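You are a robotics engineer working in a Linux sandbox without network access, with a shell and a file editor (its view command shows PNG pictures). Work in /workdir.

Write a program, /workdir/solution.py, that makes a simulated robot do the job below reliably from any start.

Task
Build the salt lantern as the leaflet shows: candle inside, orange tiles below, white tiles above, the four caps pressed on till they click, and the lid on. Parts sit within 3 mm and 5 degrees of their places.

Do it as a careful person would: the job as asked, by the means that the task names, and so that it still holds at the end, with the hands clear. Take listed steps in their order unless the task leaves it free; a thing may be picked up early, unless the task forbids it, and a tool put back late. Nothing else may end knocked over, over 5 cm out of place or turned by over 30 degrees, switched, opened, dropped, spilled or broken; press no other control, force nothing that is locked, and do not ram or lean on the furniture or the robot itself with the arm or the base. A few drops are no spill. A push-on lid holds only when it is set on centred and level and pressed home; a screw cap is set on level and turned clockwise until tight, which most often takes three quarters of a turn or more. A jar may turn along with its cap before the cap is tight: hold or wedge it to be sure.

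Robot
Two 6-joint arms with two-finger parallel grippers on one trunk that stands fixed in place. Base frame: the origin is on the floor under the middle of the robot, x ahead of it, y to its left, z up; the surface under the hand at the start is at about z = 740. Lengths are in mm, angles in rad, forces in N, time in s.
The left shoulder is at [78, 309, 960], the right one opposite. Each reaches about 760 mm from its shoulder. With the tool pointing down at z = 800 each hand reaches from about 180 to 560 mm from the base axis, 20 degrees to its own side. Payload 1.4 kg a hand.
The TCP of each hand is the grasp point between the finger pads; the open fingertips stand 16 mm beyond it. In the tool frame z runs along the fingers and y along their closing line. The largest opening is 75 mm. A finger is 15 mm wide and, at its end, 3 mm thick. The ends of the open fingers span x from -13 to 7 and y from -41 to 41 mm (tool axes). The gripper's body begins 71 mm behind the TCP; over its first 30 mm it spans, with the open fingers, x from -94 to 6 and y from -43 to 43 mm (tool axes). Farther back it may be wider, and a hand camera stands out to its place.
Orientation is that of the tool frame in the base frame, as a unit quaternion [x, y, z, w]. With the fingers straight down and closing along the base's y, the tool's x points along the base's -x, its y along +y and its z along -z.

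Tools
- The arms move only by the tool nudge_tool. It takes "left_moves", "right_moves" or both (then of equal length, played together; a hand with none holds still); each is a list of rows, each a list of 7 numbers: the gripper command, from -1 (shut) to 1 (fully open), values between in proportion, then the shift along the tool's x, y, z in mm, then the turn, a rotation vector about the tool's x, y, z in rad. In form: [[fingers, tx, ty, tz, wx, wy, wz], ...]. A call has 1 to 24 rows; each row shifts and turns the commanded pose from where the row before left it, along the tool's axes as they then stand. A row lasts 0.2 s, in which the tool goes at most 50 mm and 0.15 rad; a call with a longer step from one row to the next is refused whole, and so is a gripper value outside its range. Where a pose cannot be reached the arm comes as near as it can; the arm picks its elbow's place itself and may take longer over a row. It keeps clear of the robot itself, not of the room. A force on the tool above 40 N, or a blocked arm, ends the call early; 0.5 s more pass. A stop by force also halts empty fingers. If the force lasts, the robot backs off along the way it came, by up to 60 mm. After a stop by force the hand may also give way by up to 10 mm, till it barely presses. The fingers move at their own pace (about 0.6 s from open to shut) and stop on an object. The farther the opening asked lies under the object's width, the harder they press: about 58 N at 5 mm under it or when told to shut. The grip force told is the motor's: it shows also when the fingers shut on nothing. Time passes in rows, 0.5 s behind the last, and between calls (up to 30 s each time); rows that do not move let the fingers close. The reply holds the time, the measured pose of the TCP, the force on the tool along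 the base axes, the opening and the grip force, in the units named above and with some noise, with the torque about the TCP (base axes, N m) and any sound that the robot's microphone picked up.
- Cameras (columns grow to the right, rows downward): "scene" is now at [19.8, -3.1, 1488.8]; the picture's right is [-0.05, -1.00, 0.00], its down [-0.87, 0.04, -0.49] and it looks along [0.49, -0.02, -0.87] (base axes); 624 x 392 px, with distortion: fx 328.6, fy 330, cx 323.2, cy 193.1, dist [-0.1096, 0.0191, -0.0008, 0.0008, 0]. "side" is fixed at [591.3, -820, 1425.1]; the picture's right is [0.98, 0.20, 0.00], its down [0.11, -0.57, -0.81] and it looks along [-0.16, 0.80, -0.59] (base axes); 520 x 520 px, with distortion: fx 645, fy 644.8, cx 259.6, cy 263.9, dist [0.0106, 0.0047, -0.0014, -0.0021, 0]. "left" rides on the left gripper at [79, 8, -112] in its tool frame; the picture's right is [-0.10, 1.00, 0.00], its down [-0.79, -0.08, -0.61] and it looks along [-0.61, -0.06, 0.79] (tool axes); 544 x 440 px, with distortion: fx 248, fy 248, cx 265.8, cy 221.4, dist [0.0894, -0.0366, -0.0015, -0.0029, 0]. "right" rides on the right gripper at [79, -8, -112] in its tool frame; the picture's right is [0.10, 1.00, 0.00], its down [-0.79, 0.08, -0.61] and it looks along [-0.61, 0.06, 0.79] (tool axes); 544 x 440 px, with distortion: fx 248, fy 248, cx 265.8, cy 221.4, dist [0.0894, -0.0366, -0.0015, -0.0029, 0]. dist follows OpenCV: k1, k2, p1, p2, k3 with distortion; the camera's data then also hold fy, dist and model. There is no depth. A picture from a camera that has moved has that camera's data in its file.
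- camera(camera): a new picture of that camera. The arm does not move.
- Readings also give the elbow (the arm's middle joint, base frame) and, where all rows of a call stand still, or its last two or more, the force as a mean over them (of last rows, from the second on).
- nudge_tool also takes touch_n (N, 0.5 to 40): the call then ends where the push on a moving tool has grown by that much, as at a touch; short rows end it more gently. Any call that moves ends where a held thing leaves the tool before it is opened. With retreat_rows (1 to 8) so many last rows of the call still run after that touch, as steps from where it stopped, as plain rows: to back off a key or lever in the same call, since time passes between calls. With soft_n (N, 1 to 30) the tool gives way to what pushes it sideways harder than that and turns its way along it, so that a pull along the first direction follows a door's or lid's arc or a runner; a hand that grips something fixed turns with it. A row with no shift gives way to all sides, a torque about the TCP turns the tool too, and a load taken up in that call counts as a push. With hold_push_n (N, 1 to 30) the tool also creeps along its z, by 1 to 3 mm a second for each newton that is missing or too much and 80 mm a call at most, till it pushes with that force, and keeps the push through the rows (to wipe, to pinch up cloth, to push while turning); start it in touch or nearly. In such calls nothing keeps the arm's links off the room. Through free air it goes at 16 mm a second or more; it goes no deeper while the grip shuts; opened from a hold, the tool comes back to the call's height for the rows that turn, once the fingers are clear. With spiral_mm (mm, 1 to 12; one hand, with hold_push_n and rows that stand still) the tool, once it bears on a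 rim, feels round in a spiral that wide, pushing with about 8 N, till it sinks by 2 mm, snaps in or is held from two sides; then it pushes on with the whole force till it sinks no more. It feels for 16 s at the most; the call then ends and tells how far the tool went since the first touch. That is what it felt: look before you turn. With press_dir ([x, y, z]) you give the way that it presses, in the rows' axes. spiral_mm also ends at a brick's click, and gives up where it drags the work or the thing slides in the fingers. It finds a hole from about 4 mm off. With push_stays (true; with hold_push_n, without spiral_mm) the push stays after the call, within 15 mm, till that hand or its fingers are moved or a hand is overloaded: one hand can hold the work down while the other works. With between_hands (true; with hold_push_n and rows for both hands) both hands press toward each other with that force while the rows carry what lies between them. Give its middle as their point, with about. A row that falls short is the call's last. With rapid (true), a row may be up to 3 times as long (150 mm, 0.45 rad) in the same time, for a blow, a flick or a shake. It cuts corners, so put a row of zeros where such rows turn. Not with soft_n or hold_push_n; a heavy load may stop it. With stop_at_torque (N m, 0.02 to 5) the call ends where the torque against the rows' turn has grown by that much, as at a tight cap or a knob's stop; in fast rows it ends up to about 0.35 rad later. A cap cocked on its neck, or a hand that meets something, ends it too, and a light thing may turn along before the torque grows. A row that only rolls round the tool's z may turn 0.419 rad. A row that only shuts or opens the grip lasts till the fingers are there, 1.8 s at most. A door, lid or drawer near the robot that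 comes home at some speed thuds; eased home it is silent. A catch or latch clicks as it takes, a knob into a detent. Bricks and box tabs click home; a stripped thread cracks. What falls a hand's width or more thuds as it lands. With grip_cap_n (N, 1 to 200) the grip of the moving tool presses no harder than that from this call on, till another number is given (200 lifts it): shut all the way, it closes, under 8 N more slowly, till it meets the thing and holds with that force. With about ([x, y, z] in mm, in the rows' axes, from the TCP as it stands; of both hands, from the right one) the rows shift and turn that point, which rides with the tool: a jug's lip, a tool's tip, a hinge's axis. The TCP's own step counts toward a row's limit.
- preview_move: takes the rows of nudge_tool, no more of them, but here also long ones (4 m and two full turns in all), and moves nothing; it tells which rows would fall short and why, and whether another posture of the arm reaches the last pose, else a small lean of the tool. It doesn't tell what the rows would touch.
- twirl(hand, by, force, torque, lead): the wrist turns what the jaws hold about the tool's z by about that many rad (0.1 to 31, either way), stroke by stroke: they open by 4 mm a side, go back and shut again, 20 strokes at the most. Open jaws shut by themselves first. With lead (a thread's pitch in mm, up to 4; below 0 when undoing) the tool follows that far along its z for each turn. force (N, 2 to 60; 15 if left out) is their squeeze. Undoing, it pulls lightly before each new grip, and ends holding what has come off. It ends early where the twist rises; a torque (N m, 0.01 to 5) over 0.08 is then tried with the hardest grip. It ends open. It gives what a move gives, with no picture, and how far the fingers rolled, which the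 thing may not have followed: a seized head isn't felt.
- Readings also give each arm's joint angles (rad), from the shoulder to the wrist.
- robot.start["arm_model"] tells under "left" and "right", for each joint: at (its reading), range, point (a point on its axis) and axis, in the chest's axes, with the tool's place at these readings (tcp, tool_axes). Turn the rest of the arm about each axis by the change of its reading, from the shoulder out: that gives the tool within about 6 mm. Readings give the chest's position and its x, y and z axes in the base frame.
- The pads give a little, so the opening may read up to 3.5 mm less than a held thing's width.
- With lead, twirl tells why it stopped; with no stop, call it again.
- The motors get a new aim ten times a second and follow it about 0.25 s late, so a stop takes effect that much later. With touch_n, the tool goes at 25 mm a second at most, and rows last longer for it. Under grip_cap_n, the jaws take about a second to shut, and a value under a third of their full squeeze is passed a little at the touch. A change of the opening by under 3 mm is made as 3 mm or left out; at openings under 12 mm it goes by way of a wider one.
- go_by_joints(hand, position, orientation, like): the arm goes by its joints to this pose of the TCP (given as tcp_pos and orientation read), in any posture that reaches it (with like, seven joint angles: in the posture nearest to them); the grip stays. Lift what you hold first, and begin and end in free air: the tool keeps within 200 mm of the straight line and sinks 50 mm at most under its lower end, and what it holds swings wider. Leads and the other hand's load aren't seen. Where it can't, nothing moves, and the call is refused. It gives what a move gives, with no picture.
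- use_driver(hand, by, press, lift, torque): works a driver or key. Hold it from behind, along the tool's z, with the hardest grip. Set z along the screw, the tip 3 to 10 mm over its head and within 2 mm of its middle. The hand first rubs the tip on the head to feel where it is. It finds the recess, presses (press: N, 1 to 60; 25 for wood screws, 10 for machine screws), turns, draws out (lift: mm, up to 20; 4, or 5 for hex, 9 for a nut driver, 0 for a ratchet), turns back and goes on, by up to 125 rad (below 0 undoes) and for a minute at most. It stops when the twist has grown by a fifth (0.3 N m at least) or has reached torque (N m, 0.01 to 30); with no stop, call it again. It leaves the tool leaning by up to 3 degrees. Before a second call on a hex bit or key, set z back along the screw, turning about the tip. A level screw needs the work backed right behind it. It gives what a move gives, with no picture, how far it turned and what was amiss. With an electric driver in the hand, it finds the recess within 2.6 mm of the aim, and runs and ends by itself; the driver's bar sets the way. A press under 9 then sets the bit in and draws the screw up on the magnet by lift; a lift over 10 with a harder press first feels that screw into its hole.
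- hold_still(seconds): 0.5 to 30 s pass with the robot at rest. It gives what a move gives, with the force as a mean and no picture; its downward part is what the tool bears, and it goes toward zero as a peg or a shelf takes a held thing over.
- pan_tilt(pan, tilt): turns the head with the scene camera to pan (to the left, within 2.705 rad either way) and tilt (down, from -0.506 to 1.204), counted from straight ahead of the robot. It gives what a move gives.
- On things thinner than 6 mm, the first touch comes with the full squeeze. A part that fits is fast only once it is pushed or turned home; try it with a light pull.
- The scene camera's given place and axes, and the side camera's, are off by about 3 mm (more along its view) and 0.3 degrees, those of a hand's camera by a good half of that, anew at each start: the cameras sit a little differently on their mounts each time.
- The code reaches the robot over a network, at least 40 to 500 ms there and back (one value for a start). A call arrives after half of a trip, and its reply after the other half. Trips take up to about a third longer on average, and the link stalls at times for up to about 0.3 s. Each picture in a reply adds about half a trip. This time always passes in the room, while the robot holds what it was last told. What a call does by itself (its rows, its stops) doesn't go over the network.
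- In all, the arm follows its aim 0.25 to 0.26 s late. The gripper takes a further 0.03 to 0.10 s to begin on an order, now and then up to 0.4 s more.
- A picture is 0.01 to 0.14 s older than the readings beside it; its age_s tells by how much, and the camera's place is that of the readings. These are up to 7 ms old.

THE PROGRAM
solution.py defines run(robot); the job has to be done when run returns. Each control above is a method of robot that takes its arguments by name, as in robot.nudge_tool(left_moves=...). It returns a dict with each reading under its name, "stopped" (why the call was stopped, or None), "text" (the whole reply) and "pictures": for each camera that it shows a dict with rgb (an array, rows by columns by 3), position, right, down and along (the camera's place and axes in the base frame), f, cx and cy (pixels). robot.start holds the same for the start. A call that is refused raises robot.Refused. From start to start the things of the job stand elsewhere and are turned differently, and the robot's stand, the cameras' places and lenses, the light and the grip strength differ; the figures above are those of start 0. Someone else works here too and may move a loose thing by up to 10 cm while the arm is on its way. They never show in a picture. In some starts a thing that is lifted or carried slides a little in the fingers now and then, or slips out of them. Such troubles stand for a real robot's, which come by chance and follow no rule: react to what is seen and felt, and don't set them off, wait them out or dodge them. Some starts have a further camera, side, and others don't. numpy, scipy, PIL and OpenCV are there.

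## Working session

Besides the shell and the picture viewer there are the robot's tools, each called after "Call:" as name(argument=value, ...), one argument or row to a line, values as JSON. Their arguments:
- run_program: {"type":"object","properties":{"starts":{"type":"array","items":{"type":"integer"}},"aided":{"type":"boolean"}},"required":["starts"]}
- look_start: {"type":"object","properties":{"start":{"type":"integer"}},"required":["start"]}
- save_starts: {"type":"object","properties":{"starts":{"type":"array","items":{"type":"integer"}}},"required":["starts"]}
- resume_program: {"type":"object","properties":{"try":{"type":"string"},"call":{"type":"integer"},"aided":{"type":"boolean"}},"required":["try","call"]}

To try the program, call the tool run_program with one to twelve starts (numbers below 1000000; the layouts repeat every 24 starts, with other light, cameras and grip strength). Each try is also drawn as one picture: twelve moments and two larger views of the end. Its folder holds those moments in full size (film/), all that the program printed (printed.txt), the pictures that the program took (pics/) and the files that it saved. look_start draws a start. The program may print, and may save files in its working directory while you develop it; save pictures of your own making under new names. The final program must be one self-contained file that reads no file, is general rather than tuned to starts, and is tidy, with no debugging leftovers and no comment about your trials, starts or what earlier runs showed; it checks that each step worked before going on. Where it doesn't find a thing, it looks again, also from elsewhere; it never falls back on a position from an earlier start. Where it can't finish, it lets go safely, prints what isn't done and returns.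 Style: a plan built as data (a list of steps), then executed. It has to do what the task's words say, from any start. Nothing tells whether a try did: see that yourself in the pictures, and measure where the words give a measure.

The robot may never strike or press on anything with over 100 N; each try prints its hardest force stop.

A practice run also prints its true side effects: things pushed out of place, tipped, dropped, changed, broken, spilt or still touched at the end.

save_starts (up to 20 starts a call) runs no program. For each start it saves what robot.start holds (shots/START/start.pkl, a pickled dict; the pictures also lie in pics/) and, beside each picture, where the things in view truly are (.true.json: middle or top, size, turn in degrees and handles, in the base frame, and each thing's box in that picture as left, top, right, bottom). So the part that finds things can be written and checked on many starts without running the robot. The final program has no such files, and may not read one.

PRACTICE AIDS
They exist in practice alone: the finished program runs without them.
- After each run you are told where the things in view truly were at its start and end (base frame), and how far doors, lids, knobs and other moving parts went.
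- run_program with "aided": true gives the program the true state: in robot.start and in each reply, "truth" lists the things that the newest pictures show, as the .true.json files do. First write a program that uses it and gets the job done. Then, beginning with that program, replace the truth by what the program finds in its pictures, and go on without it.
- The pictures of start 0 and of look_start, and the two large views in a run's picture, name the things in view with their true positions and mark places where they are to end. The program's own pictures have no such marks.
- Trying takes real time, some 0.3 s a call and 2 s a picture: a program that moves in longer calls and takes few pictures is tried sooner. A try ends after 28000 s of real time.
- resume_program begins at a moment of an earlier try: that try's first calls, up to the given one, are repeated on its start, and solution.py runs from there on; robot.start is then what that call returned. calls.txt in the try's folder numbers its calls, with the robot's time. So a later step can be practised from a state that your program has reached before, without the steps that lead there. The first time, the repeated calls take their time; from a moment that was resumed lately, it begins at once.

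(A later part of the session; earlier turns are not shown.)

```bash
cd /workdir && cat src/g_plan.py src/i_hand.py
```

```text
# ---------------------------------------------------------------- choosing grasps

NO_WAY = 1000.0
HOVER = 25.0                    # a part travels to this far above its seat's mouth
TILTS = range(-30, 70, 5)
LYING_TILTS = (*range(-100, -40, 10), 60, 65, 70, *range(80, 140, 10))


def spins(count, of=None):
    """The first turns about z of so many that make a full turn."""
    return turn(Z, np.arange(count) * 2 * np.pi / (of or count))


def flips(height):
    """A part as it is, and upside down."""
    return np.array([np.eye(4), shift(z=height) @ turn(X, np.pi)])


@dataclass(eq=False)
class Grip:
    """A family of grasps: the pads meet at each of the pinches, with the tool at each of the tilts."""
    pinches: tuple
    tilts: tuple
    pad: tuple                  # the point of the tool that comes to lie at the pinch
    width: float
    opening: float
    floor: float = -np.inf      # the fingertips stay above this height
    axes: tuple = (np.eye(4),)  # all this counts in each of these frames of the part

    def frames(self):
        """The pads' frames in the part's axes."""
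        tips = np.array([(x, 0, z) for z, near, far, _ in FINGER[:3] for x in (near, far)]) - self.pad
        frames = [shift(*pinch) @ pointing(0, tilt * DEG) for pinch in self.pinches for tilt in self.tilts]
        return [axes @ shift(z=max(0, self.floor - apply(frame, tips)[:, 2].min())) @ frame
                for axes in self.axes for frame in frames]


class Handling:
    """How one kind of part is held and set down.

    alike are the turns after which it looks the same, and ups its axes that may point up on
    the table. It sinks by entry from the first touch of its seat, under a push of peck, and
    may slide the last of that, up to fall, by itself.
    """

    def __init__(self, grips, alike, ups, entry, fall=0.0, peck=1.5):
        self.alike, self.ups = alike.reshape(-1, 4, 4), np.array(ups, float)
        self.entry, self.fall, self.peck = entry, fall, peck
        self.grips = np.array([grip for grip in grips for _ in grip.frames()])
        self.grasps = self.alike[:, None] @ np.array([frame @ shift(*-np.array(grip.pad))
                                                      for grip in grips for frame in grip.frames()])


UP, ENDWAYS, SIDEWAYS = (0, 0, 1), (1, 0, 0), (0, 1, 0)
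TILE_GRIPS = [
    Grip([(x, 0, z) for x in (-10, 0, 10) for z in (45, 38)], TILTS, (0, 0, 11), 7.4, 22),
    Grip([(x, 0, 0) for x in (-20, 0, 20)], range(-30, 50, 5), (-2, 0, 13), 52, 68, -2.4,
         [shift(z=TILE_HEIGHT / 2) @ turn(X, np.pi / 2)]),
]
TILE_ALIKE = flips(TILE_HEIGHT)[:, None] @ spins(2)
HANDLING = {
    "candle": Handling([Grip([(0, 0, 30)], TILTS, (0, 0, 10), 38, 64),
                        Grip([(0, 0, 28)], LYING_TILTS, (0, 0, 10), 38, 64)], spins(24), (UP, ENDWAYS), 8, peck=5),
    "post": Handling([Grip([(0, 0, z) for z in (80, 92, 104)], TILTS, (-3, 0, 6), 21.7, 42, axes=spins(4)),
                      Grip([(0, 0, z) for z in (25, 60, 85, 104)], LYING_TILTS, (-2, 0, 9), 21.7, 42, axes=spins(4))],
                     spins(1), (UP, ENDWAYS, SIDEWAYS, (-1, 0, 0), (0, -1, 0)), 12),
    "orange tile": Handling(TILE_GRIPS, TILE_ALIKE, (UP, ENDWAYS, SIDEWAYS), 105, 72),
    "white tile": Handling(TILE_GRIPS, TILE_ALIKE, (UP, ENDWAYS, SIDEWAYS), 53, 24),
    "frame": Handling([Grip([(0, 46.5, 5), (0, -46.5, 5)], TILTS, (2, 0, 13), 33, 55, 1.5)],
                      flips(FRAME_HEIGHT)[:, None] @ spins(4), (UP,), 21),
    "cap": Handling([Grip([(0, 0, 3)], TILTS, (4, 0, 15), 18, 36, 2),
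                     Grip([(0, 0, 7.8)], range(60, 320, 10), (2, 0, 11), 18, 36)],
                    spins(24), (UP, ENDWAYS, (0.707, 0, -0.707), (0, 0, -1)), 10),
    "lid": Handling([Grip([(0, 0, 24)], TILTS, (2, 0, 12), 20, 45, 11, spins(6, of=24))], spins(4), (UP,), 6, peck=3),
}


@dataclass
class Move:
    """One part's way to one place."""
    cost: float
    thing: Thing
    target: np.ndarray
    side: str
    grip: Grip
    grasp: np.ndarray           # the tool's pose in the part's axes
    alike: np.ndarray           # the turn of the part's axes under which that holds


def mismatch(kind, pose, other):
    """How far apart two poses of a part put its corners, but for turns that leave it the same."""
    corners = box_points(SHAPES[kind].low, SHAPES[kind].high, 1000)
    return np.linalg.norm(apply(pose @ HANDLING[kind].alike, corners) - apply(other, corners), axis=2).max(1).min()


def on_table(kind, pose):
    """The pose in which a part rests on the table that is nearest to a given one."""
    shape, handling = SHAPES[kind], HANDLING[kind]
    variants = pose @ handling.alike
    variant, up = np.unravel_index((variants[:, 2, :3] @ handling.ups.T).argmax(), (len(variants), len(handling.ups)))
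    rest = variants[variant].copy()
    rest[:3, :3] = Rotation.align_vectors(UP, rest[:3, :3] @ handling.ups[up])[0].as_matrix() @ rest[:3, :3]
    rest = shift(*apply(pose, shape.centre) - apply(rest, shape.centre)) @ rest
    return shift(z=TABLE - apply(rest, shape.corners)[:, 2].min()) @ rest


def stances(kind, count):
    """The ways in which a part can rest, each turned in so many directions, with its middle at the origin."""
    handling, found = HANDLING[kind], []
    for up, spin in itertools.product(handling.ups, spins(count)):
        pose = spin @ to_pose(np.r_[0, 0, 0, Rotation.align_vectors(UP, up)[0].as_rotvec()]) @ shift(*-SHAPES[kind].centre)
        if all(mismatch(kind, pose, known) > 0.1 for known in found):
            found.append(pose)
    return np.array(found)


def table_places(kind, obstacles, count=8):
    """Poses for a part on some free spots of the table, standing or lying."""
    shape = SHAPES[kind]
    spots = np.array([shift(x, y, TABLE + 5) for x in range(240, 540, 20) for y in range(-460, 400, 20)])
    room = gaps(spots, np.zeros((1, 4)), [o for o in obstacles if o.owner != "table"], 150).min(1)
    room -= np.linalg.norm(shape.high - shape.low) / 2 + 15 + 0.05 * abs(spots[:, 0, 3] - 380)
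    places = []
    while len(places) < count and room.max() > 0:
        places.append(spots[room.argmax()])
        room[np.linalg.norm(spots[:, :3, 3] - places[-1][:3, 3], axis=1) < 90] = 0
    turned = [pose for pose in stances(kind, 12) if pose[2, 2] > -0.1]
    return np.array([on_table(kind, place @ pose) for place in places for pose in turned]).reshape(-1, 4, 4)


def backed_off(tools, distance):
    """Tool poses, drawn back as nearly upward as open fingers can be from a part between them."""
    closing = tools[..., :3, 1]
    away = UP - closing * closing[..., 2:]
    backed = tools.copy()
    backed[..., :3, 3] += distance * away / (np.linalg.norm(away, axis=-1, keepdims=True) + 1e-9)
    return backed


def hand_gaps(side, opening, tools, obstacles):
    """Gaps between the hand and each obstacle, beyond the least that can be allowed."""
    spheres = hand_spheres(side, round(opening))
    tips = spheres[:, 2] > -5
    return np.minimum(gaps(tools, spheres[tips], obstacles, 20) - 0.5, gaps(tools, spheres[~tips], obstacles, 24) - 4)


def falls(side, grip, tools, obstacles, most):
    """How far above its seat a part has to be let go, for the fingers to stay clear."""
    fall = np.zeros(len(tools))
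    tight = np.full(len(tools), most > 0)
    while tight.any():
        raised = tools[tight]
        raised[:, 2, 3] += fall[tight]
        tight[tight] = np.min([hand_gaps(side, width, raised, obstacles).min(1)
                               for width in (grip.width, grip.opening)], 0) < 1.5
        fall[tight] += 3
        tight &= fall < most
    return fall


def rate_tools(rig, side, grip, tools, fixed, passing=(), rise=APPROACH, fall=0.0):
    """The cost of gripping at each tool pose, and what each passing obstacle adds while it is there."""
    tilt, roll = np.arctan2(-tools[:, 2, 0], -tools[:, 2, 2]), tools[:, 2, 1]
    usable, room = (abs(tilt - 0.35) < 0.95) & (abs(roll) < 0.8), np.zeros(len(tools))
    room[usable] = np.min([rig.leeway(side, shift(z=up) @ tools[usable], grip.opening) for up in (0, rise)], 0)
    usable = room > 0.09
    cost = np.where(usable, ((0.4 - room).clip(0) / 0.15) ** 2 + ((tilt - 0.5) / 0.5) ** 2 + (roll / 0.2) ** 2, NO_WAY)
    crowding = np.zeros((len(tools), len(passing)))
    for chunk in chunks(usable):
        lifted = tools[chunk]
        height = falls(side, grip, lifted, fixed, fall)
        lifted[:, 2, 3] += height
        gap = np.min([hand_gaps(side, grip.opening, backed_off(lifted, distance), [*fixed, *passing])
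                      for distance in (0, APPROACH / 2, APPROACH)], 0)
        penalty = np.where(gap > 0, ((14 - gap).clip(0) / 8) ** 2, NO_WAY)
        hidden = (10 - gaps(lifted, SIGHT_LINE, [rig.room["body"]])[:, 0]).clip(0, 20)
        cost[chunk] += penalty[:, :len(fixed)].sum(1) + (height / 20) ** 2 + hidden
        crowding[chunk] = penalty[:, len(fixed):]
    return cost, crowding


def rate_grasps(rig, kind, poses, fixed, passing=(), seats=False):
    """Costs and crowding, as rate_tools gives them, by pose, look-alike turn, side and grasp."""
    handling, shape = HANDLING[kind], SHAPES[kind]
    tools = np.reshape(poses, (-1, 1, 1, 4, 4)) @ handling.grasps
    cost = np.zeros(tools.shape[:2] + (len(SIDES), tools.shape[2]))
    crowding = np.zeros(cost.shape + (len(passing),))
    way = (handling.entry + HOVER, handling.fall) if seats else (APPROACH, 0)
    for (index, side), grip in itertools.product(enumerate(SIDES), set(handling.grips)):
        own = handling.grips == grip
        rates = rate_tools(rig, side, grip, tools[:, :, own].reshape(-1, 4, 4), fixed, passing, *way)
        clear = hand_gaps(side, grip.opening, handling.grasps[0, own], [Obstacle(np.eye(4), shape.bulk)])[:, 0] > 0
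        size = cost.shape[:2] + (own.sum(),)
        cost[:, :, index, own] = rates[0].reshape(size) + NO_WAY * ~clear + rig.unease * rig.world.rng.random(own.sum())
        crowding[:, :, index, own] = rates[1].reshape(size + (len(passing),))
    return cost, crowding


def best_move(thing, target, take, put):
    """The cheapest move, given the costs of the grasps at both its ends."""
    handling, total = HANDLING[thing.kind], take.min(0) + put.min(0)
    side, grasp = np.unravel_index(total.argmin(), total.shape)
    taken, set_down = take[:, side, grasp].argmin(), put[:, side, grasp].argmin()
    return Move(total.min(), thing, target, list(SIDES)[side], handling.grips[grasp], handling.grasps[set_down, grasp],
                handling.alike[taken] @ inverse(handling.alike[set_down]))


def direct_move(rig, parts, seats, base, first):
    """The opening move, with one of the first parts, of the best order in which parts can go to seats."""
    kind, fixed, count = parts[0].kind, rig.standing(without=parts), len(parts)
    poses = [rig.world.pose(part) for part in parts] + [base @ seat for seat in seats]
    passing = [Obstacle(pose, SHAPES[kind].bulk) for pose in poses]
    cost, crowding = (np.concatenate(pair) for pair in zip(rate_grasps(rig, kind, poses[:count], fixed, passing),
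                                                           rate_grasps(rig, kind, poses[count:], fixed, passing, True)))

    @functools.cache
    def best(present):
        waiting = [index for index in range(count) if present[index]]
        empty = [index for index in range(count, len(poses)) if not present[index]]
        choice = NO_WAY * min(len(waiting), len(empty)), None
        for source, target in itertools.product(waiting, empty):
            others = np.array(present) * (np.arange(len(poses)) != source)
            move = best_move(parts[source], seats[target - count], *(cost[end] + crowding[end] @ others
                                                                     for end in (source, target)))
            if move.cost < NO_WAY and (len(waiting) < count or move.thing in first):
                after = tuple(there != (index in (source, target)) for index, there in enumerate(present))
                choice = min(choice, (move.cost + best(after)[0], move), key=lambda pair: pair[0])
        return choice

    return best((True,) * count + (False,) * len(seats))[1]


def detour(rig, thing, seats, later=()):
    """The first move of a part's best way to one of the seats (poses) by way of the table.

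    later are obstacles that will be there by the time the part goes on from the table.
    """
    kind, now = thing.kind, rig.standing(without=[thing])
    places = table_places(kind, now + list(later))
    at_places = rate_grasps(rig, kind, places, now + list(later))[0]
    with_grasp = at_places.min(1) + 4
    to_go = at_seats = rate_grasps(rig, kind, seats, now, seats=True)[0].min((0, 1))
    for _ in range(3):
        from_place = (with_grasp + to_go).min((1, 2))
        to_go = np.minimum(at_seats, (with_grasp + from_place[:, None, None]).min(0, initial=NO_WAY))
    take = rate_grasps(rig, kind, rig.world.pose(thing), now)[0][0]
    moves = [best_move(thing, place, take, put + rest) for place, put, rest in zip(places, at_places, from_place)]
    return min((move for move in moves if move.cost < NO_WAY), key=lambda move: move.cost, default=None)


# ---------------------------------------------------------------- taking and putting

NUDGED = spread(4, 4, 0.1, 0.05, 0.05, 4)
SLIP = spread(1.2, 0.15, 2.5, 0.3, 2.5, 0.3)
# Where to peck, ahead and aside: a hand's camera is least sure along its own line of sight.
PECKS = [[(0, 0), (0, 0), (-1.3, 0), (1.3, 0)], [(0, 0), (-2.5, 0), (2.5, 0), (-1, 0.8), (-1, -0.8)],
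         [(0, 0), (-4, 0), (4, 0), (1, 0.8), (1, -0.8), (-5.5, 0), (5.5, 0)]]
PUSHES = (6, 11, 15, 19, 23, 27, 32, 37)


class Carry:
    """One move of one part. aim() tells where it is to end; heights are counted from there.

    As a context, it frees the hand when the move goes wrong.
    """

    def __init__(self, rig, move, aim):
        self.rig, self.world, self.aim = rig, rig.world, aim
        self.thing, self.side, self.grip, self.grasp = move.thing, move.side, move.grip, move.grasp
        self.handling, self.lifted = HANDLING[self.thing.kind], False
        self.world.relabel(self.thing, move.alike)

    def __enter__(self):
        return self

    def __exit__(self, kind, *_):
        if kind:
            self.give_up()

    def fail(self, what):
        raise Trouble(f"the {self.thing.kind} {what}")

    def tool_on_part(self, away=0.0):
        return backed_off(self.world.pose(self.thing) @ self.grasp, away)

    def tool_at(self, height, aside=(0, 0)):
        tool = self.aim() @ inverse(self.world.local(self.thing))
        across = tool[:3, 1] * [1, 1, 0]
        return shift(*aside[0] * np.cross(across, UP) + aside[1] * across + (0, 0, height)) @ tool

    def height(self):
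        return self.world.pose(self.thing)[2, 3] - self.aim()[2, 3]

    def pads(self):
        """The frame of the pads in the held part's axes."""
        return inverse(self.world.local(self.thing)) @ shift(*self.grip.pad)

    def sight(self, least=0.45):
        """Makes sure with a new picture that the part lies where the hand expects it."""
        world, thing = self.world, self.thing
        view = self.rig.look(self.side, but=[thing])
        about = inverse(world.pose(thing)) @ shift(*apply(world.pose(thing), thing.shape.centre))
        if world.fit_moved(view, thing, NUDGED, about) is None and thing.seen > 8 and thing.fit < least:
            world.lose(thing)
            self.fail("isn't where it was")

    def check_width(self):
        if abs(self.world.arms[self.side].width - self.grip.width + 1) > 3.5:
            self.fail("isn't held properly")

    def check_hold(self, doubt=1.5):
        """Sees anew how the part lies in the fingers, and where all else is; tells how far it slid."""
        world, thing = self.world, self.thing
        view = self.rig.look(self.side)
        self.check_width()
        up, pads, before = world.pose(thing)[2, :3], self.pads(), world.local(thing)
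        above_pads = ((thing.shape.skin - pads[:3, 3]) @ up).max()
        slips = [pads @ turn(Y, swing * DEG) @ inverse(pads) @ shift(*-up * slide)
                 for swing in (0, -9, 9, -20, 20) for slide in np.arange(0, above_pads + 12, 5)]
        world.fit_moved(view, thing, SLIP, pads, slips, doubt)
        return np.linalg.norm((world.local(thing) - before)[:3, 3])

    def reach(self):
        """Brings the open fingers round the part."""
        rig, side = self.rig, self.side
        rig.park(other_side(side))
        rig.opening[side] = self.grip.opening
        rig.travel(side, self.tool_on_part(APPROACH))
        self.sight()
        rig.glide(side, self.tool_on_part(12), rest=0)
        rig.creep(side, self.tool_on_part(), 3)
        self.sight(0.2)
        if rig.settle(side, self.tool_on_part(), 1.3, self.grip.pad):
            self.sight(0.2)

    def take(self):
        """Grips the part and lifts it clear."""
        rig, world, side, thing = self.rig, self.world, self.side, self.thing
        self.reach()
        rig.grip(side, 0)
        world.take(thing, side, self.grasp @ shift(*self.grip.pad), round_one=thing.kind in ("candle", "cap", "lid"))
        rig.heard = ""
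        self.check_hold(doubt=6)
        self.lifted = True
        rig.rise(side)
        world.loosen(thing, spread(0.15, 0.1, 0.15, 0.3, 0.3, 0.3), self.pads())
        self.check_hold()

    def insert(self):
        """Pecks gently at the seat's mouth till the part sinks in, and lowers it home."""
        rig, side, entry = self.rig, self.side, self.handling.entry
        for pecks in PECKS:
            rig.travel(side, self.tool_at(entry + HOVER))
            self.check_hold()
            for aside in pecks:
                rig.creep(side, self.tool_at(entry + 4, aside), 4)
                if self.check_hold(doubt=4) > 3:
                    break
                rig.settle(side, self.tool_at(entry + 4, aside), 1.2, self.world.local(self.thing)[:3, 3])
                rig.creep(side, self.tool_at(entry - 4.5, aside), 8, force=(0, 0, -self.handling.peck))
                if self.height() < entry - 3.5 and self.sink():
                    return
            rig.creep(side, self.tool_at(entry + 8), 4, calm=False)
            self.world.loosen(self.thing, SLIP / 2, self.pads())
        self.fail("didn't go in")

    def sink(self):
        """Lowers the part as far as the fingers can follow it; tells whether it went."""
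        rig, side, entry = self.rig, self.side, self.handling.entry
        fall = falls(side, self.grip, self.tool_at(0)[None], rig.obstacles(side), self.handling.fall)[0]
        if entry - fall > 20 and self.height() > entry - 9:
            rig.creep(side, self.tool_at(entry - 17), 4)
            if self.height() > entry - 9:
                return False
        for push in (2, 6):
            goal = fall or -push
            rig.creep(side, self.tool_at(goal), int(abs(self.height() - goal) / 6) + 3)
            if self.height() < fall + 2:
                break
        return self.height() < fall + 12

    def press(self, most, click):
        """Presses the part home, harder and harder, up to a force or till it clicks."""
        def clicked():
            return click and re.search("heard.*(snap|click)", self.rig.heard)

        for force in PUSHES:
            if force <= most and not clicked():
                self.rig.creep(self.side, self.tool_at(-1), 4, force=(0, 0, -force))
                self.check_width()
        self.rig.creep(self.side, self.tool_at(0), 5, force=(0, 0, -2))
        if click and not clicked():
            self.fail("didn't click")

    def lay(self):
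        """Sets the part down on the table."""
        rig, side = self.rig, self.side
        rig.travel(side, self.tool_at(HOVER))
        self.check_hold()
        rig.creep(side, self.tool_at(5), 4)
        self.check_hold(doubt=4)
        rig.creep(side, self.tool_at(-2), 5)
        self.release()
        self.world.put(self.thing, on_table(self.thing.kind, self.world.pose(self.thing)), ON_TABLE / 2)
        self.thing.astray = lean_of(self.aim()) > 0.1
        self.sight()

    def release(self):
        self.rig.grip(self.side, self.grip.opening)
        self.world.let_go(self.thing)
        self.rig.rise(self.side)

    def lay_anywhere(self):
        """Sets the part down on a free spot, in a stance that the grasp allows."""
        rig, kind, tool = self.rig, self.thing.kind, self.world.tool(self.side)
        places = (table_places(kind, rig.standing())[:, None] @ self.handling.alike).reshape(-1, 4, 4)
        for ends in (shift(z=up) @ places for up in (0, 4, 10, 20)):
            tools = ends @ inverse(self.world.local(self.thing))
            cost = rate_tools(rig, self.side, self.grip, tools, rig.standing())[0]
            cost += np.linalg.norm(tools[:, :3, 3] - tool[:3, 3], axis=1) / 100 + 10 * (abs(ends[:, 2, 2]) < 0.5)
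            if cost.min(initial=NO_WAY) < NO_WAY:
                self.aim = ends[cost.argmin()].copy
                return self.lay()
        return self.fail("can't be set down anywhere")

    def give_up(self):
        """Sets down what the fingers still hold, or else notes that it is lost, and draws the hand back."""
        rig, world, side, thing = self.rig, self.world, self.side, self.thing
        for _ in range(3):
            with contextlib.suppress(Trouble, rig.robot.Refused):
                if thing.hand and self.lifted:
                    rig.grip(side, 0)
                    self.check_width()
                    with contextlib.suppress(Trouble):
                        rig.rise(side)
                    self.check_hold()
                    self.lay_anywhere()
        if thing.hand:
            world.lose(thing)
            rig.opening[side] = max(self.grip.opening, min(FULL_OPENING, world.arms[side].width + 12))
        with contextlib.suppress(Trouble):
            rig.grip(side, rig.opening[side])
            if world.tool(side)[2, 3] < TABLE + 200:
                rig.rise(side)
```

```bash
cd /workdir && cat src/j_run.py src/h_find.py
```

```text
# ---------------------------------------------------------------- the plan

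@dataclass(eq=False)
class Step:
    """Parts of one kind go into their seats, which are given in the base's axes."""
    task: str
    kind: str
    seats: list
    play: np.ndarray            # how loosely a part sits there
    guides: tuple = (None, (), 0)   # the kind of part that guides it in, at which of its points, and at how many
    push: float = 0.0           # the most that it is pressed home with, in N
    click: bool = False


def four_seats(x, y, z):
    return [turn(Z, quarter * np.pi / 2) @ shift(x, y, z) for quarter in range(4)]


GROOVES = ("post", ((8.4, 0, POST_LENGTH), (0, 8.4, POST_LENGTH)), 2)
PINS = ("post", ((-2, -2, PIN_TOP),))
TILE_PLAY = spread(0.6, 0.6, 0.1, 0.7, 0.1, 0.6)
PLAN = [
    Step("set the candle into the base", "candle", [shift(z=RECESS_FLOOR)], spread(0.5, 0.5, 0.5, 0.3, 0.3, 1), push=23),
    Step("stand the posts in their sockets", "post", four_seats(-SOCKET, -SOCKET, SOCKET_FLOOR),
         spread(0.45, 0.45, 0.1, 0.15, 0.15, 1.5), push=6),
    Step("slide the orange tiles in", "orange tile", four_seats(0, SOCKET, BASE_TOP), TILE_PLAY, GROOVES),
    Step("slide the white tiles in", "white tile", four_seats(0, SOCKET, BASE_TOP + TILE_HEIGHT), TILE_PLAY, GROOVES),
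    Step("lay the frame on the pins", "frame", [shift(z=FRAME_SEAT)], spread(0.8, 0.8, 0.1, 0.1, 0.1, 0.8), PINS + (4,)),
    Step("press the caps on", "cap", four_seats(PIN, PIN, FRAME_TOP), spread(0.8, 0.8, 0.2, 0.3, 0.3, 1), PINS + (1,),
         push=37, click=True),
    Step("put the lid on", "lid", [shift(z=FRAME_TOP - PLUG_HEIGHT)], spread(0.9, 0.9, 0.1, 0.1, 0.1, 1.2),
         ("frame", ((30, 0, FRAME_HEIGHT), (-30, 0, FRAME_HEIGHT)), 2), push=11),
]
PLAY = {step.kind: step.play for step in PLAN}


def built_in(world, kind):
    return [thing for thing in world.of_kind(kind) if thing.seat is not None]


def empty_seats(world, step):
    return [seat for seat in step.seats
            if all(np.linalg.norm((seat - thing.seat)[:3, 3]) > 1 for thing in built_in(world, step.kind))]


def true_seat(world, step, seat):
    """Where a seat is in the room, given where the parts that guide into it really stand."""
    base, (kind, points, count) = world.base_pose(), step.guides
    if not kind:
        return base @ seat
    pairs = [(apply(inverse(seat) @ thing.seat, point), apply(inverse(base @ seat) @ world.pose(thing), point))
             for thing in built_in(world, kind) for point in points]
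    pairs.sort(key=lambda pair: np.linalg.norm(pair[0][:2]))
    meant, found = (np.array(side)[:, :2] @ (1, 1j) for side in zip(*pairs[:count]))
    offset = (found - meant).mean()
    return base @ seat @ spot(offset.real, offset.imag, 0, np.angle(np.vdot(meant, found - found.mean())) * (count > 1))


def reseat(world):
    """Forgets where within their play the built-in parts stood, since a touch may have moved them."""
    for thing in world.things:
        if thing.seat is not None:
            world.put(thing, thing.seat, PLAY[thing.kind], world.of_kind("base")[0])


def loose(world, kind):
    return [thing for thing in world.of_kind(kind) if thing.seat is None]


def gather(rig, step):
    """Makes sure that a part is known for each empty seat of a step."""
    while len(rig.world.of_kind(step.kind)) < len(step.seats):
        seek(rig, step.kind, [] if step.push else empty_seats(rig.world, step))


def set_aside(rig, move):
    with Carry(rig, move, lambda: move.target) as carry:
        carry.take()
        carry.lay()


def build_in(rig, step, move):
    """Takes a part to its seat, and sees that it sits there."""
    world = rig.world
    with Carry(rig, move, lambda: true_seat(world, step, move.target)) as carry:
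        carry.take()
        carry.insert()
        if step.push:
            carry.press(step.push, step.click)
        carry.release()
    move.thing.seat, move.thing.astray = move.target, False
    reseat(world)
    view = rig.look(move.side, but=[move.thing])
    if not sits(world, view, move.thing) or (move.thing.sought and step.kind == "post"):
        look_closer(rig, move.thing)


def sits(world, view, thing):
    """Whether a picture shows a part in its seat."""
    moved = world.fit_moved(view, thing, spread(1, 1, 3, 1, 1, 1), jumps=[shift(z=up) for up in (0, 7, 14, 24)], doubt=3)
    return moved is not None and mismatch(thing.kind, world.pose(thing), world.base_pose() @ thing.seat) < 3


def look_closer(rig, thing):
    """Settles from several sides whether a part is in its seat."""
    point = apply(rig.world.base_pose() @ thing.seat, thing.shape.centre)
    rig.world.lose(thing)
    found = examine(rig, thing.kind, point, [thing.seat])
    if not found or found.seat is None:
        raise Trouble(f"the {thing.kind} doesn't sit in its place")


def advance(rig, step):
    """Makes one move toward the end of a step; a part that lies astray goes first."""
    gather(rig, step)
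    parts, seats, base = loose(rig.world, step.kind), empty_seats(rig.world, step), rig.world.base_pose()
    astray = [part for part in parts if part.astray]
    in_the_way = any(np.linalg.norm((rig.world.pose(part) - base)[:2, 3]) < 100 for part in astray)
    for first in (astray, [] if in_the_way else parts):
        move = first and direct_move(rig, parts, seats, base, first)
        if move:
            return build_in(rig, step, move)
        for part in first:
            move = detour(rig, part, base @ np.array(seats))
            if move:
                return set_aside(rig, move)
    if parts:
        rig.world.lose((astray + parts)[0])
        raise Trouble(f"no {step.kind} can be taken where it is")


def make_way(rig):
    """Moves aside the caps and the lid, where the lantern would stand in the way of taking them."""
    world = rig.world
    for step in PLAN:
        gather(rig, step)
    lantern = [Obstacle(world.base_pose(), np.array([box(65, 65, 0, FRAME_TOP + 17)]))]
    built_by_then = [thing for step in PLAN[:-2] for thing in world.of_kind(step.kind)]
    for step in PLAN[-2:]:
        for thing in loose(world, step.kind):
            later = rig.standing(without=built_by_then + loose(world, step.kind)) + lantern
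            if rate_grasps(rig, step.kind, world.pose(thing), later)[0].min() > 12:
                move = detour(rig, thing, world.base_pose() @ np.array(step.seats), lantern)
                if move:
                    set_aside(rig, move)


def persist(rig, action, *arguments, tries=10):
    """Does something, and begins it anew, a little differently each time, if it goes wrong."""
    for attempt in range(tries):
        rig.unease = 2.0 * min(attempt, 5)
        try:
            return action(rig, *arguments)
        except (Trouble, rig.robot.Refused) as trouble:
            print(f"Setback: {trouble}.")
    raise Trouble("too many setbacks in a row")


def carry_out(rig, step):
    for _ in range(len(step.seats) + 12):
        if not empty_seats(rig.world, step):
            return
        persist(rig, advance, step)
    raise Trouble("too many moves")


def run(robot):
    rig, to_do = Rig(robot), list(PLAN)
    try:
        persist(rig, survey, tries=2)
        persist(rig, make_way, tries=3)
        while to_do:
            carry_out(rig, to_do[0])
            print(f"Done: {to_do.pop(0).task}.")
    except Trouble as trouble:
        print(f"Not done ({trouble}): {'; '.join(step.task for step in to_do)}.")
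    for side in SIDES:
        with contextlib.suppress(Trouble):
            persist(rig, Rig.park, side, tries=2)


# ---------------------------------------------------------------- seeking what is missing

ANYHOW = spread(1.5, 1.5, 1.5, 2.5, 2.5, 2.5)
SEATED = spread(0.7, 0.7, 0.3, 0.5, 0.5, 1)
RARE = 2e-5                     # a tone with this likelihood hardly ever shows on a colour
SEARCH_SPOTS = [(x, y, TABLE) for x in (210, 400, 590) for y in range(-520, 400, 180)]


class Clue:
    """What one picture tells of a missing part: where its colour shows instead of the expected one."""

    def __init__(self, rig, view, kind):
        self.world, self.view, self.kind = copy.deepcopy(rig.world), view, kind
        self.camera, self.known = rig.world.camera(view), rig.palette.study(rig, view)
        own = rig.palette.likelihood(view, SHAPES[kind].colour)
        expected = np.max([rig.palette.likelihood(view, name) * cv2.dilate(mask, np.ones((3, 3)))
                           for name, mask in self.known.masks.items()], 0)
        self.evidence = (own - expected - 0.2 * RARE) / (own + expected + RARE) * self.known.within

    def suspects(self):
        """The middles of the largest patches of the part's colour that nothing accounts for."""
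        mask = cv2.morphologyEx((self.evidence > 0.6).astype(np.uint8), cv2.MORPH_OPEN, np.ones((3, 3)))
        count, patches = cv2.connectedComponents(mask)
        areas = np.bincount(patches.ravel(), (mask * (self.known.depth / self.view.focal[0]) ** 2).ravel(), count)
        least = 0.25 * np.sort(SHAPES[self.kind].high - SHAPES[self.kind].low)[:2].prod()
        return [np.median(self.known.points[patches == patch], 0) for patch in np.argsort(-areas)[:3] if areas[patch] > min(least, 200)]

    def at(self, points):
        """The evidence at points in the camera's axes; none where they are hidden."""
        pixels = self.view.project(points)
        return self.view.pick(self.evidence, pixels) * (np.linalg.norm(points, axis=-1) < self.view.pick(self.known.depth, pixels) + 3)

    def support(self, poses):
        """The evidence summed over the part's outline, for each pose."""
        points, areas = SHAPES[self.kind].faces
        poses = inverse(self.camera) @ poses
        points, areas = apply(poses, points), areas @ poses[:, :3, :3].swapaxes(1, 2)
        shown = (-(points * areas).sum(2)).clip(0) / np.linalg.norm(points, axis=2) ** 3
        return (self.at(points) * shown).sum(1) * np.linalg.norm(poses[:, :3, 3], axis=1).mean() ** 2

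    def votes(self, pose, sigmas):
        thing = self.world.add(self.kind, pose, sigmas)
        trial = self.world.trial_fit(self.view, [thing])
        self.world.forget(thing)
        return (trial.ayes, trial.noes + 0.03 * trial.surprise ** 2) if trial else (0, 0)


def guess_poses(clues, kind, point, rng):
    """Poses near a point in which a part would best cover the patches of its colour, with errors and scores.

    A pose that neither rests on the table nor leans on anything scores less.
    """
    shape = SHAPES[kind]
    radius = np.linalg.norm(shape.high - shape.low) / 2

    def support(poses):
        poses[:, 2, 3] += (TABLE - apply(poses, shape.faces[0])[..., 2].min(1)).clip(0)
        return sum(clue.support(poses) for clue in clues)

    def placed(rotations, centres):
        poses = np.tile(np.eye(4), (len(centres), 1, 1))
        poses[:, :3, :3], poses[:, :3, 3] = rotations.as_matrix(), centres
        return poses @ shift(*-shape.centre)

    cloud = point + rng.uniform((-70, -70, -20), (70, 70, 90), (60000, 3))
    glow = sum(clue.at(apply(inverse(clue.camera), cloud)) for clue in clues)
    cloud = cloud[np.argsort(-glow)[:int(radius * 4)]]
    centres = cloud[rng.integers(len(cloud), size=4000)] + rng.normal(size=(4000, 3)) * radius / 5
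    poses = placed(Rotation.random(len(centres), rng), centres)
    poses[:300] = [on_table(kind, pose) for pose in poses[:300]]
    for size, kept in zip(np.geomspace(0.25 * radius, 0.4, 16), np.geomspace(80, 12, 16).astype(int)):
        poses = poses[np.argsort(-support(poses))[:kept]]
        steps = rng.normal(size=(kept, 20, 6)) * size * (np.arange(20) > 0)[:, None] * (rng.random((kept, 20, 6)) < 0.6)
        steps = steps.reshape(-1, 6)
        tries = np.repeat(poses, 20, 0) @ placed(Rotation.from_rotvec(steps[:, 3:] * 1.5 / radius), shape.centre + steps[:, :3])
        poses = tries[support(tries).reshape(kept, 20).argmax(1) + 20 * np.arange(kept)]
    poses = (poses[:, None, None] @ flips(shape.bulk[0, 1, 2])[:, None] @ spins(4)).reshape(-1, 4, 4)
    resting = np.array([on_table(kind, pose) for pose in poses])
    guesses, scores = [], np.r_[1.05 * support(resting), support(poses)]
    scores[len(resting):] *= np.where(gaps(poses, shape.spheres, at_rest(clues[0].world)).min(1) < 5, 1, 0.7)
    for index in np.argsort(-scores):
        pose = np.r_[resting, poses][index]
        if not guesses or scores[index] > 0.7 * scores.max() and all(mismatch(kind, pose, known[0]) > 4 for known in guesses):
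            guesses.append((pose, ON_TABLE / 2 if index < len(resting) else ANYHOW, scores[index]))
    return guesses[:14]


def all_stances(kind, pose, sigmas, score):
    """Guesses at one place for a part that is too round for its patch of colour to tell how it lies."""
    centre = apply(pose, SHAPES[kind].centre)
    poses = shift(*centre) @ stances(kind, 18)
    if centre[2] < TABLE + 16:
        poses, sigmas = [on_table(kind, pose) for pose in poses], ON_TABLE / 2
    return [(pose, np.r_[sigmas[:5], 9 * DEG], score * (1 if lean_of(pose) < 0.1 else 0.88)) for pose in poses]


def vantage_points(rig, point, distances, count):
    """Sides and tool poses from which the hands' cameras see a point well, in different directions."""
    world, choices = rig.world, []
    tools = np.array([shift(*point) @ pointing(heading * DEG, tilt * DEG) @ shift(-20, 0, -distance)
                      for heading in range(-120, 121, 30) for tilt in range(-30, 60, 15) for distance in distances])
    scene = [(thing.shape, world.pose(thing)) for thing in world.things]
    around = point + box_points((-15, -15, 6), (15, 15, 16), 30)
    for side in SIDES:
        usable = rig.leeway(side, tools, FULL_OPENING) > 0.2
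        for tool in tools[usable][gaps(tools[usable], hand_spheres(side, FULL_OPENING), rig.standing()).min(1) > 25]:
            camera = tool @ world.mount(side)
            sights = apply(inverse(camera), around)
            hidden = (depth_in(scene, camera, sights) < np.linalg.norm(sights, axis=1)).mean()
            away = camera[:3, 3] - point
            choices.append([2 * hidden + np.linalg.norm(away) / 200 + 0.3 * world.rng.random(), side, tool,
                            away / np.linalg.norm(away)])
    chosen = []
    while choices and len(chosen) < count:
        choices.sort(key=lambda choice: -choice[0])
        _, side, tool, direction = choices.pop()
        chosen.append((side, tool))
        for choice in choices:
            choice[0] += 3 * np.exp((choice[3] @ direction - 1) / 0.2)
    return sorted(chosen, key=lambda choice: choice[0])


def clues_from_near(rig, kind, point, distances, count):
    """Looks at a point with the hands' cameras, from those vantage points that the arms get to."""
    for side, tool in vantage_points(rig, point, distances, count):
        try:
            rig.park(other_side(side))
            rig.opening[side] = FULL_OPENING
            rig.travel(side, tool)
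        except Trouble:
            continue
        yield Clue(rig, rig.look(side), kind)


def examine(rig, kind, point, seats):
    """Looks at a place from close by. If a missing part is there, adds it to the world and returns it."""
    rig.room["unknown"] = Obstacle(shift(*point), np.array([box(40, 40, -20, 45)]))
    try:
        clues = list(clues_from_near(rig, kind, point, (110, 150, 200), 3))
    finally:
        del rig.room["unknown"]
    return identify(rig.world, clues, kind, point, seats) if clues else None


def votes_of(clues, pose, sigmas):
    """How many of a part's edges the pictures bear out, and how many they don't."""
    return np.sum([clue.votes(pose, sigmas) for clue in clues], 0)


def seated_pose(clues, base, seats):
    """The pose, its errors and the seat, if the clues clearly show the part in one of the seats."""
    for seat in seats:
        if sum(clue.support((base @ seat)[None]) for clue in clues) > 0:
            ayes, noes = votes_of(clues, base @ seat, SEATED)
            if ayes > 3 * noes + 1:
                return base @ seat, SEATED, seat
    return None


def loose_pose(clues, kind, point, rng):
    """The pose near a point that the colours and edges bear out best, if any, and its errors."""
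    guesses, best, most = guess_poses(clues, kind, point, rng), None, 1.0
    if kind == "cap":
        guesses = all_stances(kind, *guesses[0])
    for pose, sigmas, score in guesses:
        if score > 0:
            ayes, noes = votes_of(clues, pose, sigmas)
            merit = ayes - noes + 3 * len(clues) * (score / guesses[0][2] - 1)
            if merit > most and ayes > 1.3 * noes:
                best, most = (pose, sigmas, None), merit
    return best


def identify(world, clues, kind, point, seats):
    """Adds a part to the world in the pose that some clues show, and returns it."""
    found = seated_pose(clues, world.base_pose(), seats) or loose_pose(clues, kind, point, world.rng)
    if not found:
        return None
    pose, sigmas, seat = found
    if kind == "post":          # only its grooves tell which way it is turned
        ayes, noes = np.transpose([votes_of(clues, pose @ spin, sigmas) for spin in spins(4)])
        quarter = (ayes / (ayes + noes + 1)).argmax()
        pose, seat = pose @ spins(4)[quarter], None if quarter else seat
    thing = world.add(kind, pose, sigmas)
    world.fit(clues[-1].view, [thing])
    thing.seat, thing.sought = seat, True
    thing.astray = seat is None and not (lean_of(pose) < 0.01 and pose[2, 3] < TABLE + 1)
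    return thing


def seek(rig, kind, seats):
    """Finds a missing part: with the head's camera first, then with the hands', spot by spot."""
    last = rig.world.last_seen.get(kind, (400, 0, TABLE))
    spots = sorted(SEARCH_SPOTS, key=lambda place: np.hypot(place[0] - last[0], place[1] - last[1]))

    def clues():
        for side in SIDES:
            rig.park(side)
        yield Clue(rig, rig.look("scene"), kind)
        for place in [(last[0], last[1], TABLE + 30)] + spots:
            yield from clues_from_near(rig, kind, np.array(place, float), (200, 250), 1)

    for _ in range(2):
        examined = []
        for clue in clues():
            for point in clue.suspects():
                if all(np.linalg.norm(point - known) > 35 for known in examined):
                    examined.append(point)
                    if examine(rig, kind, point, seats):
                        return
    raise Trouble(f"a {kind} is nowhere to be seen")
```

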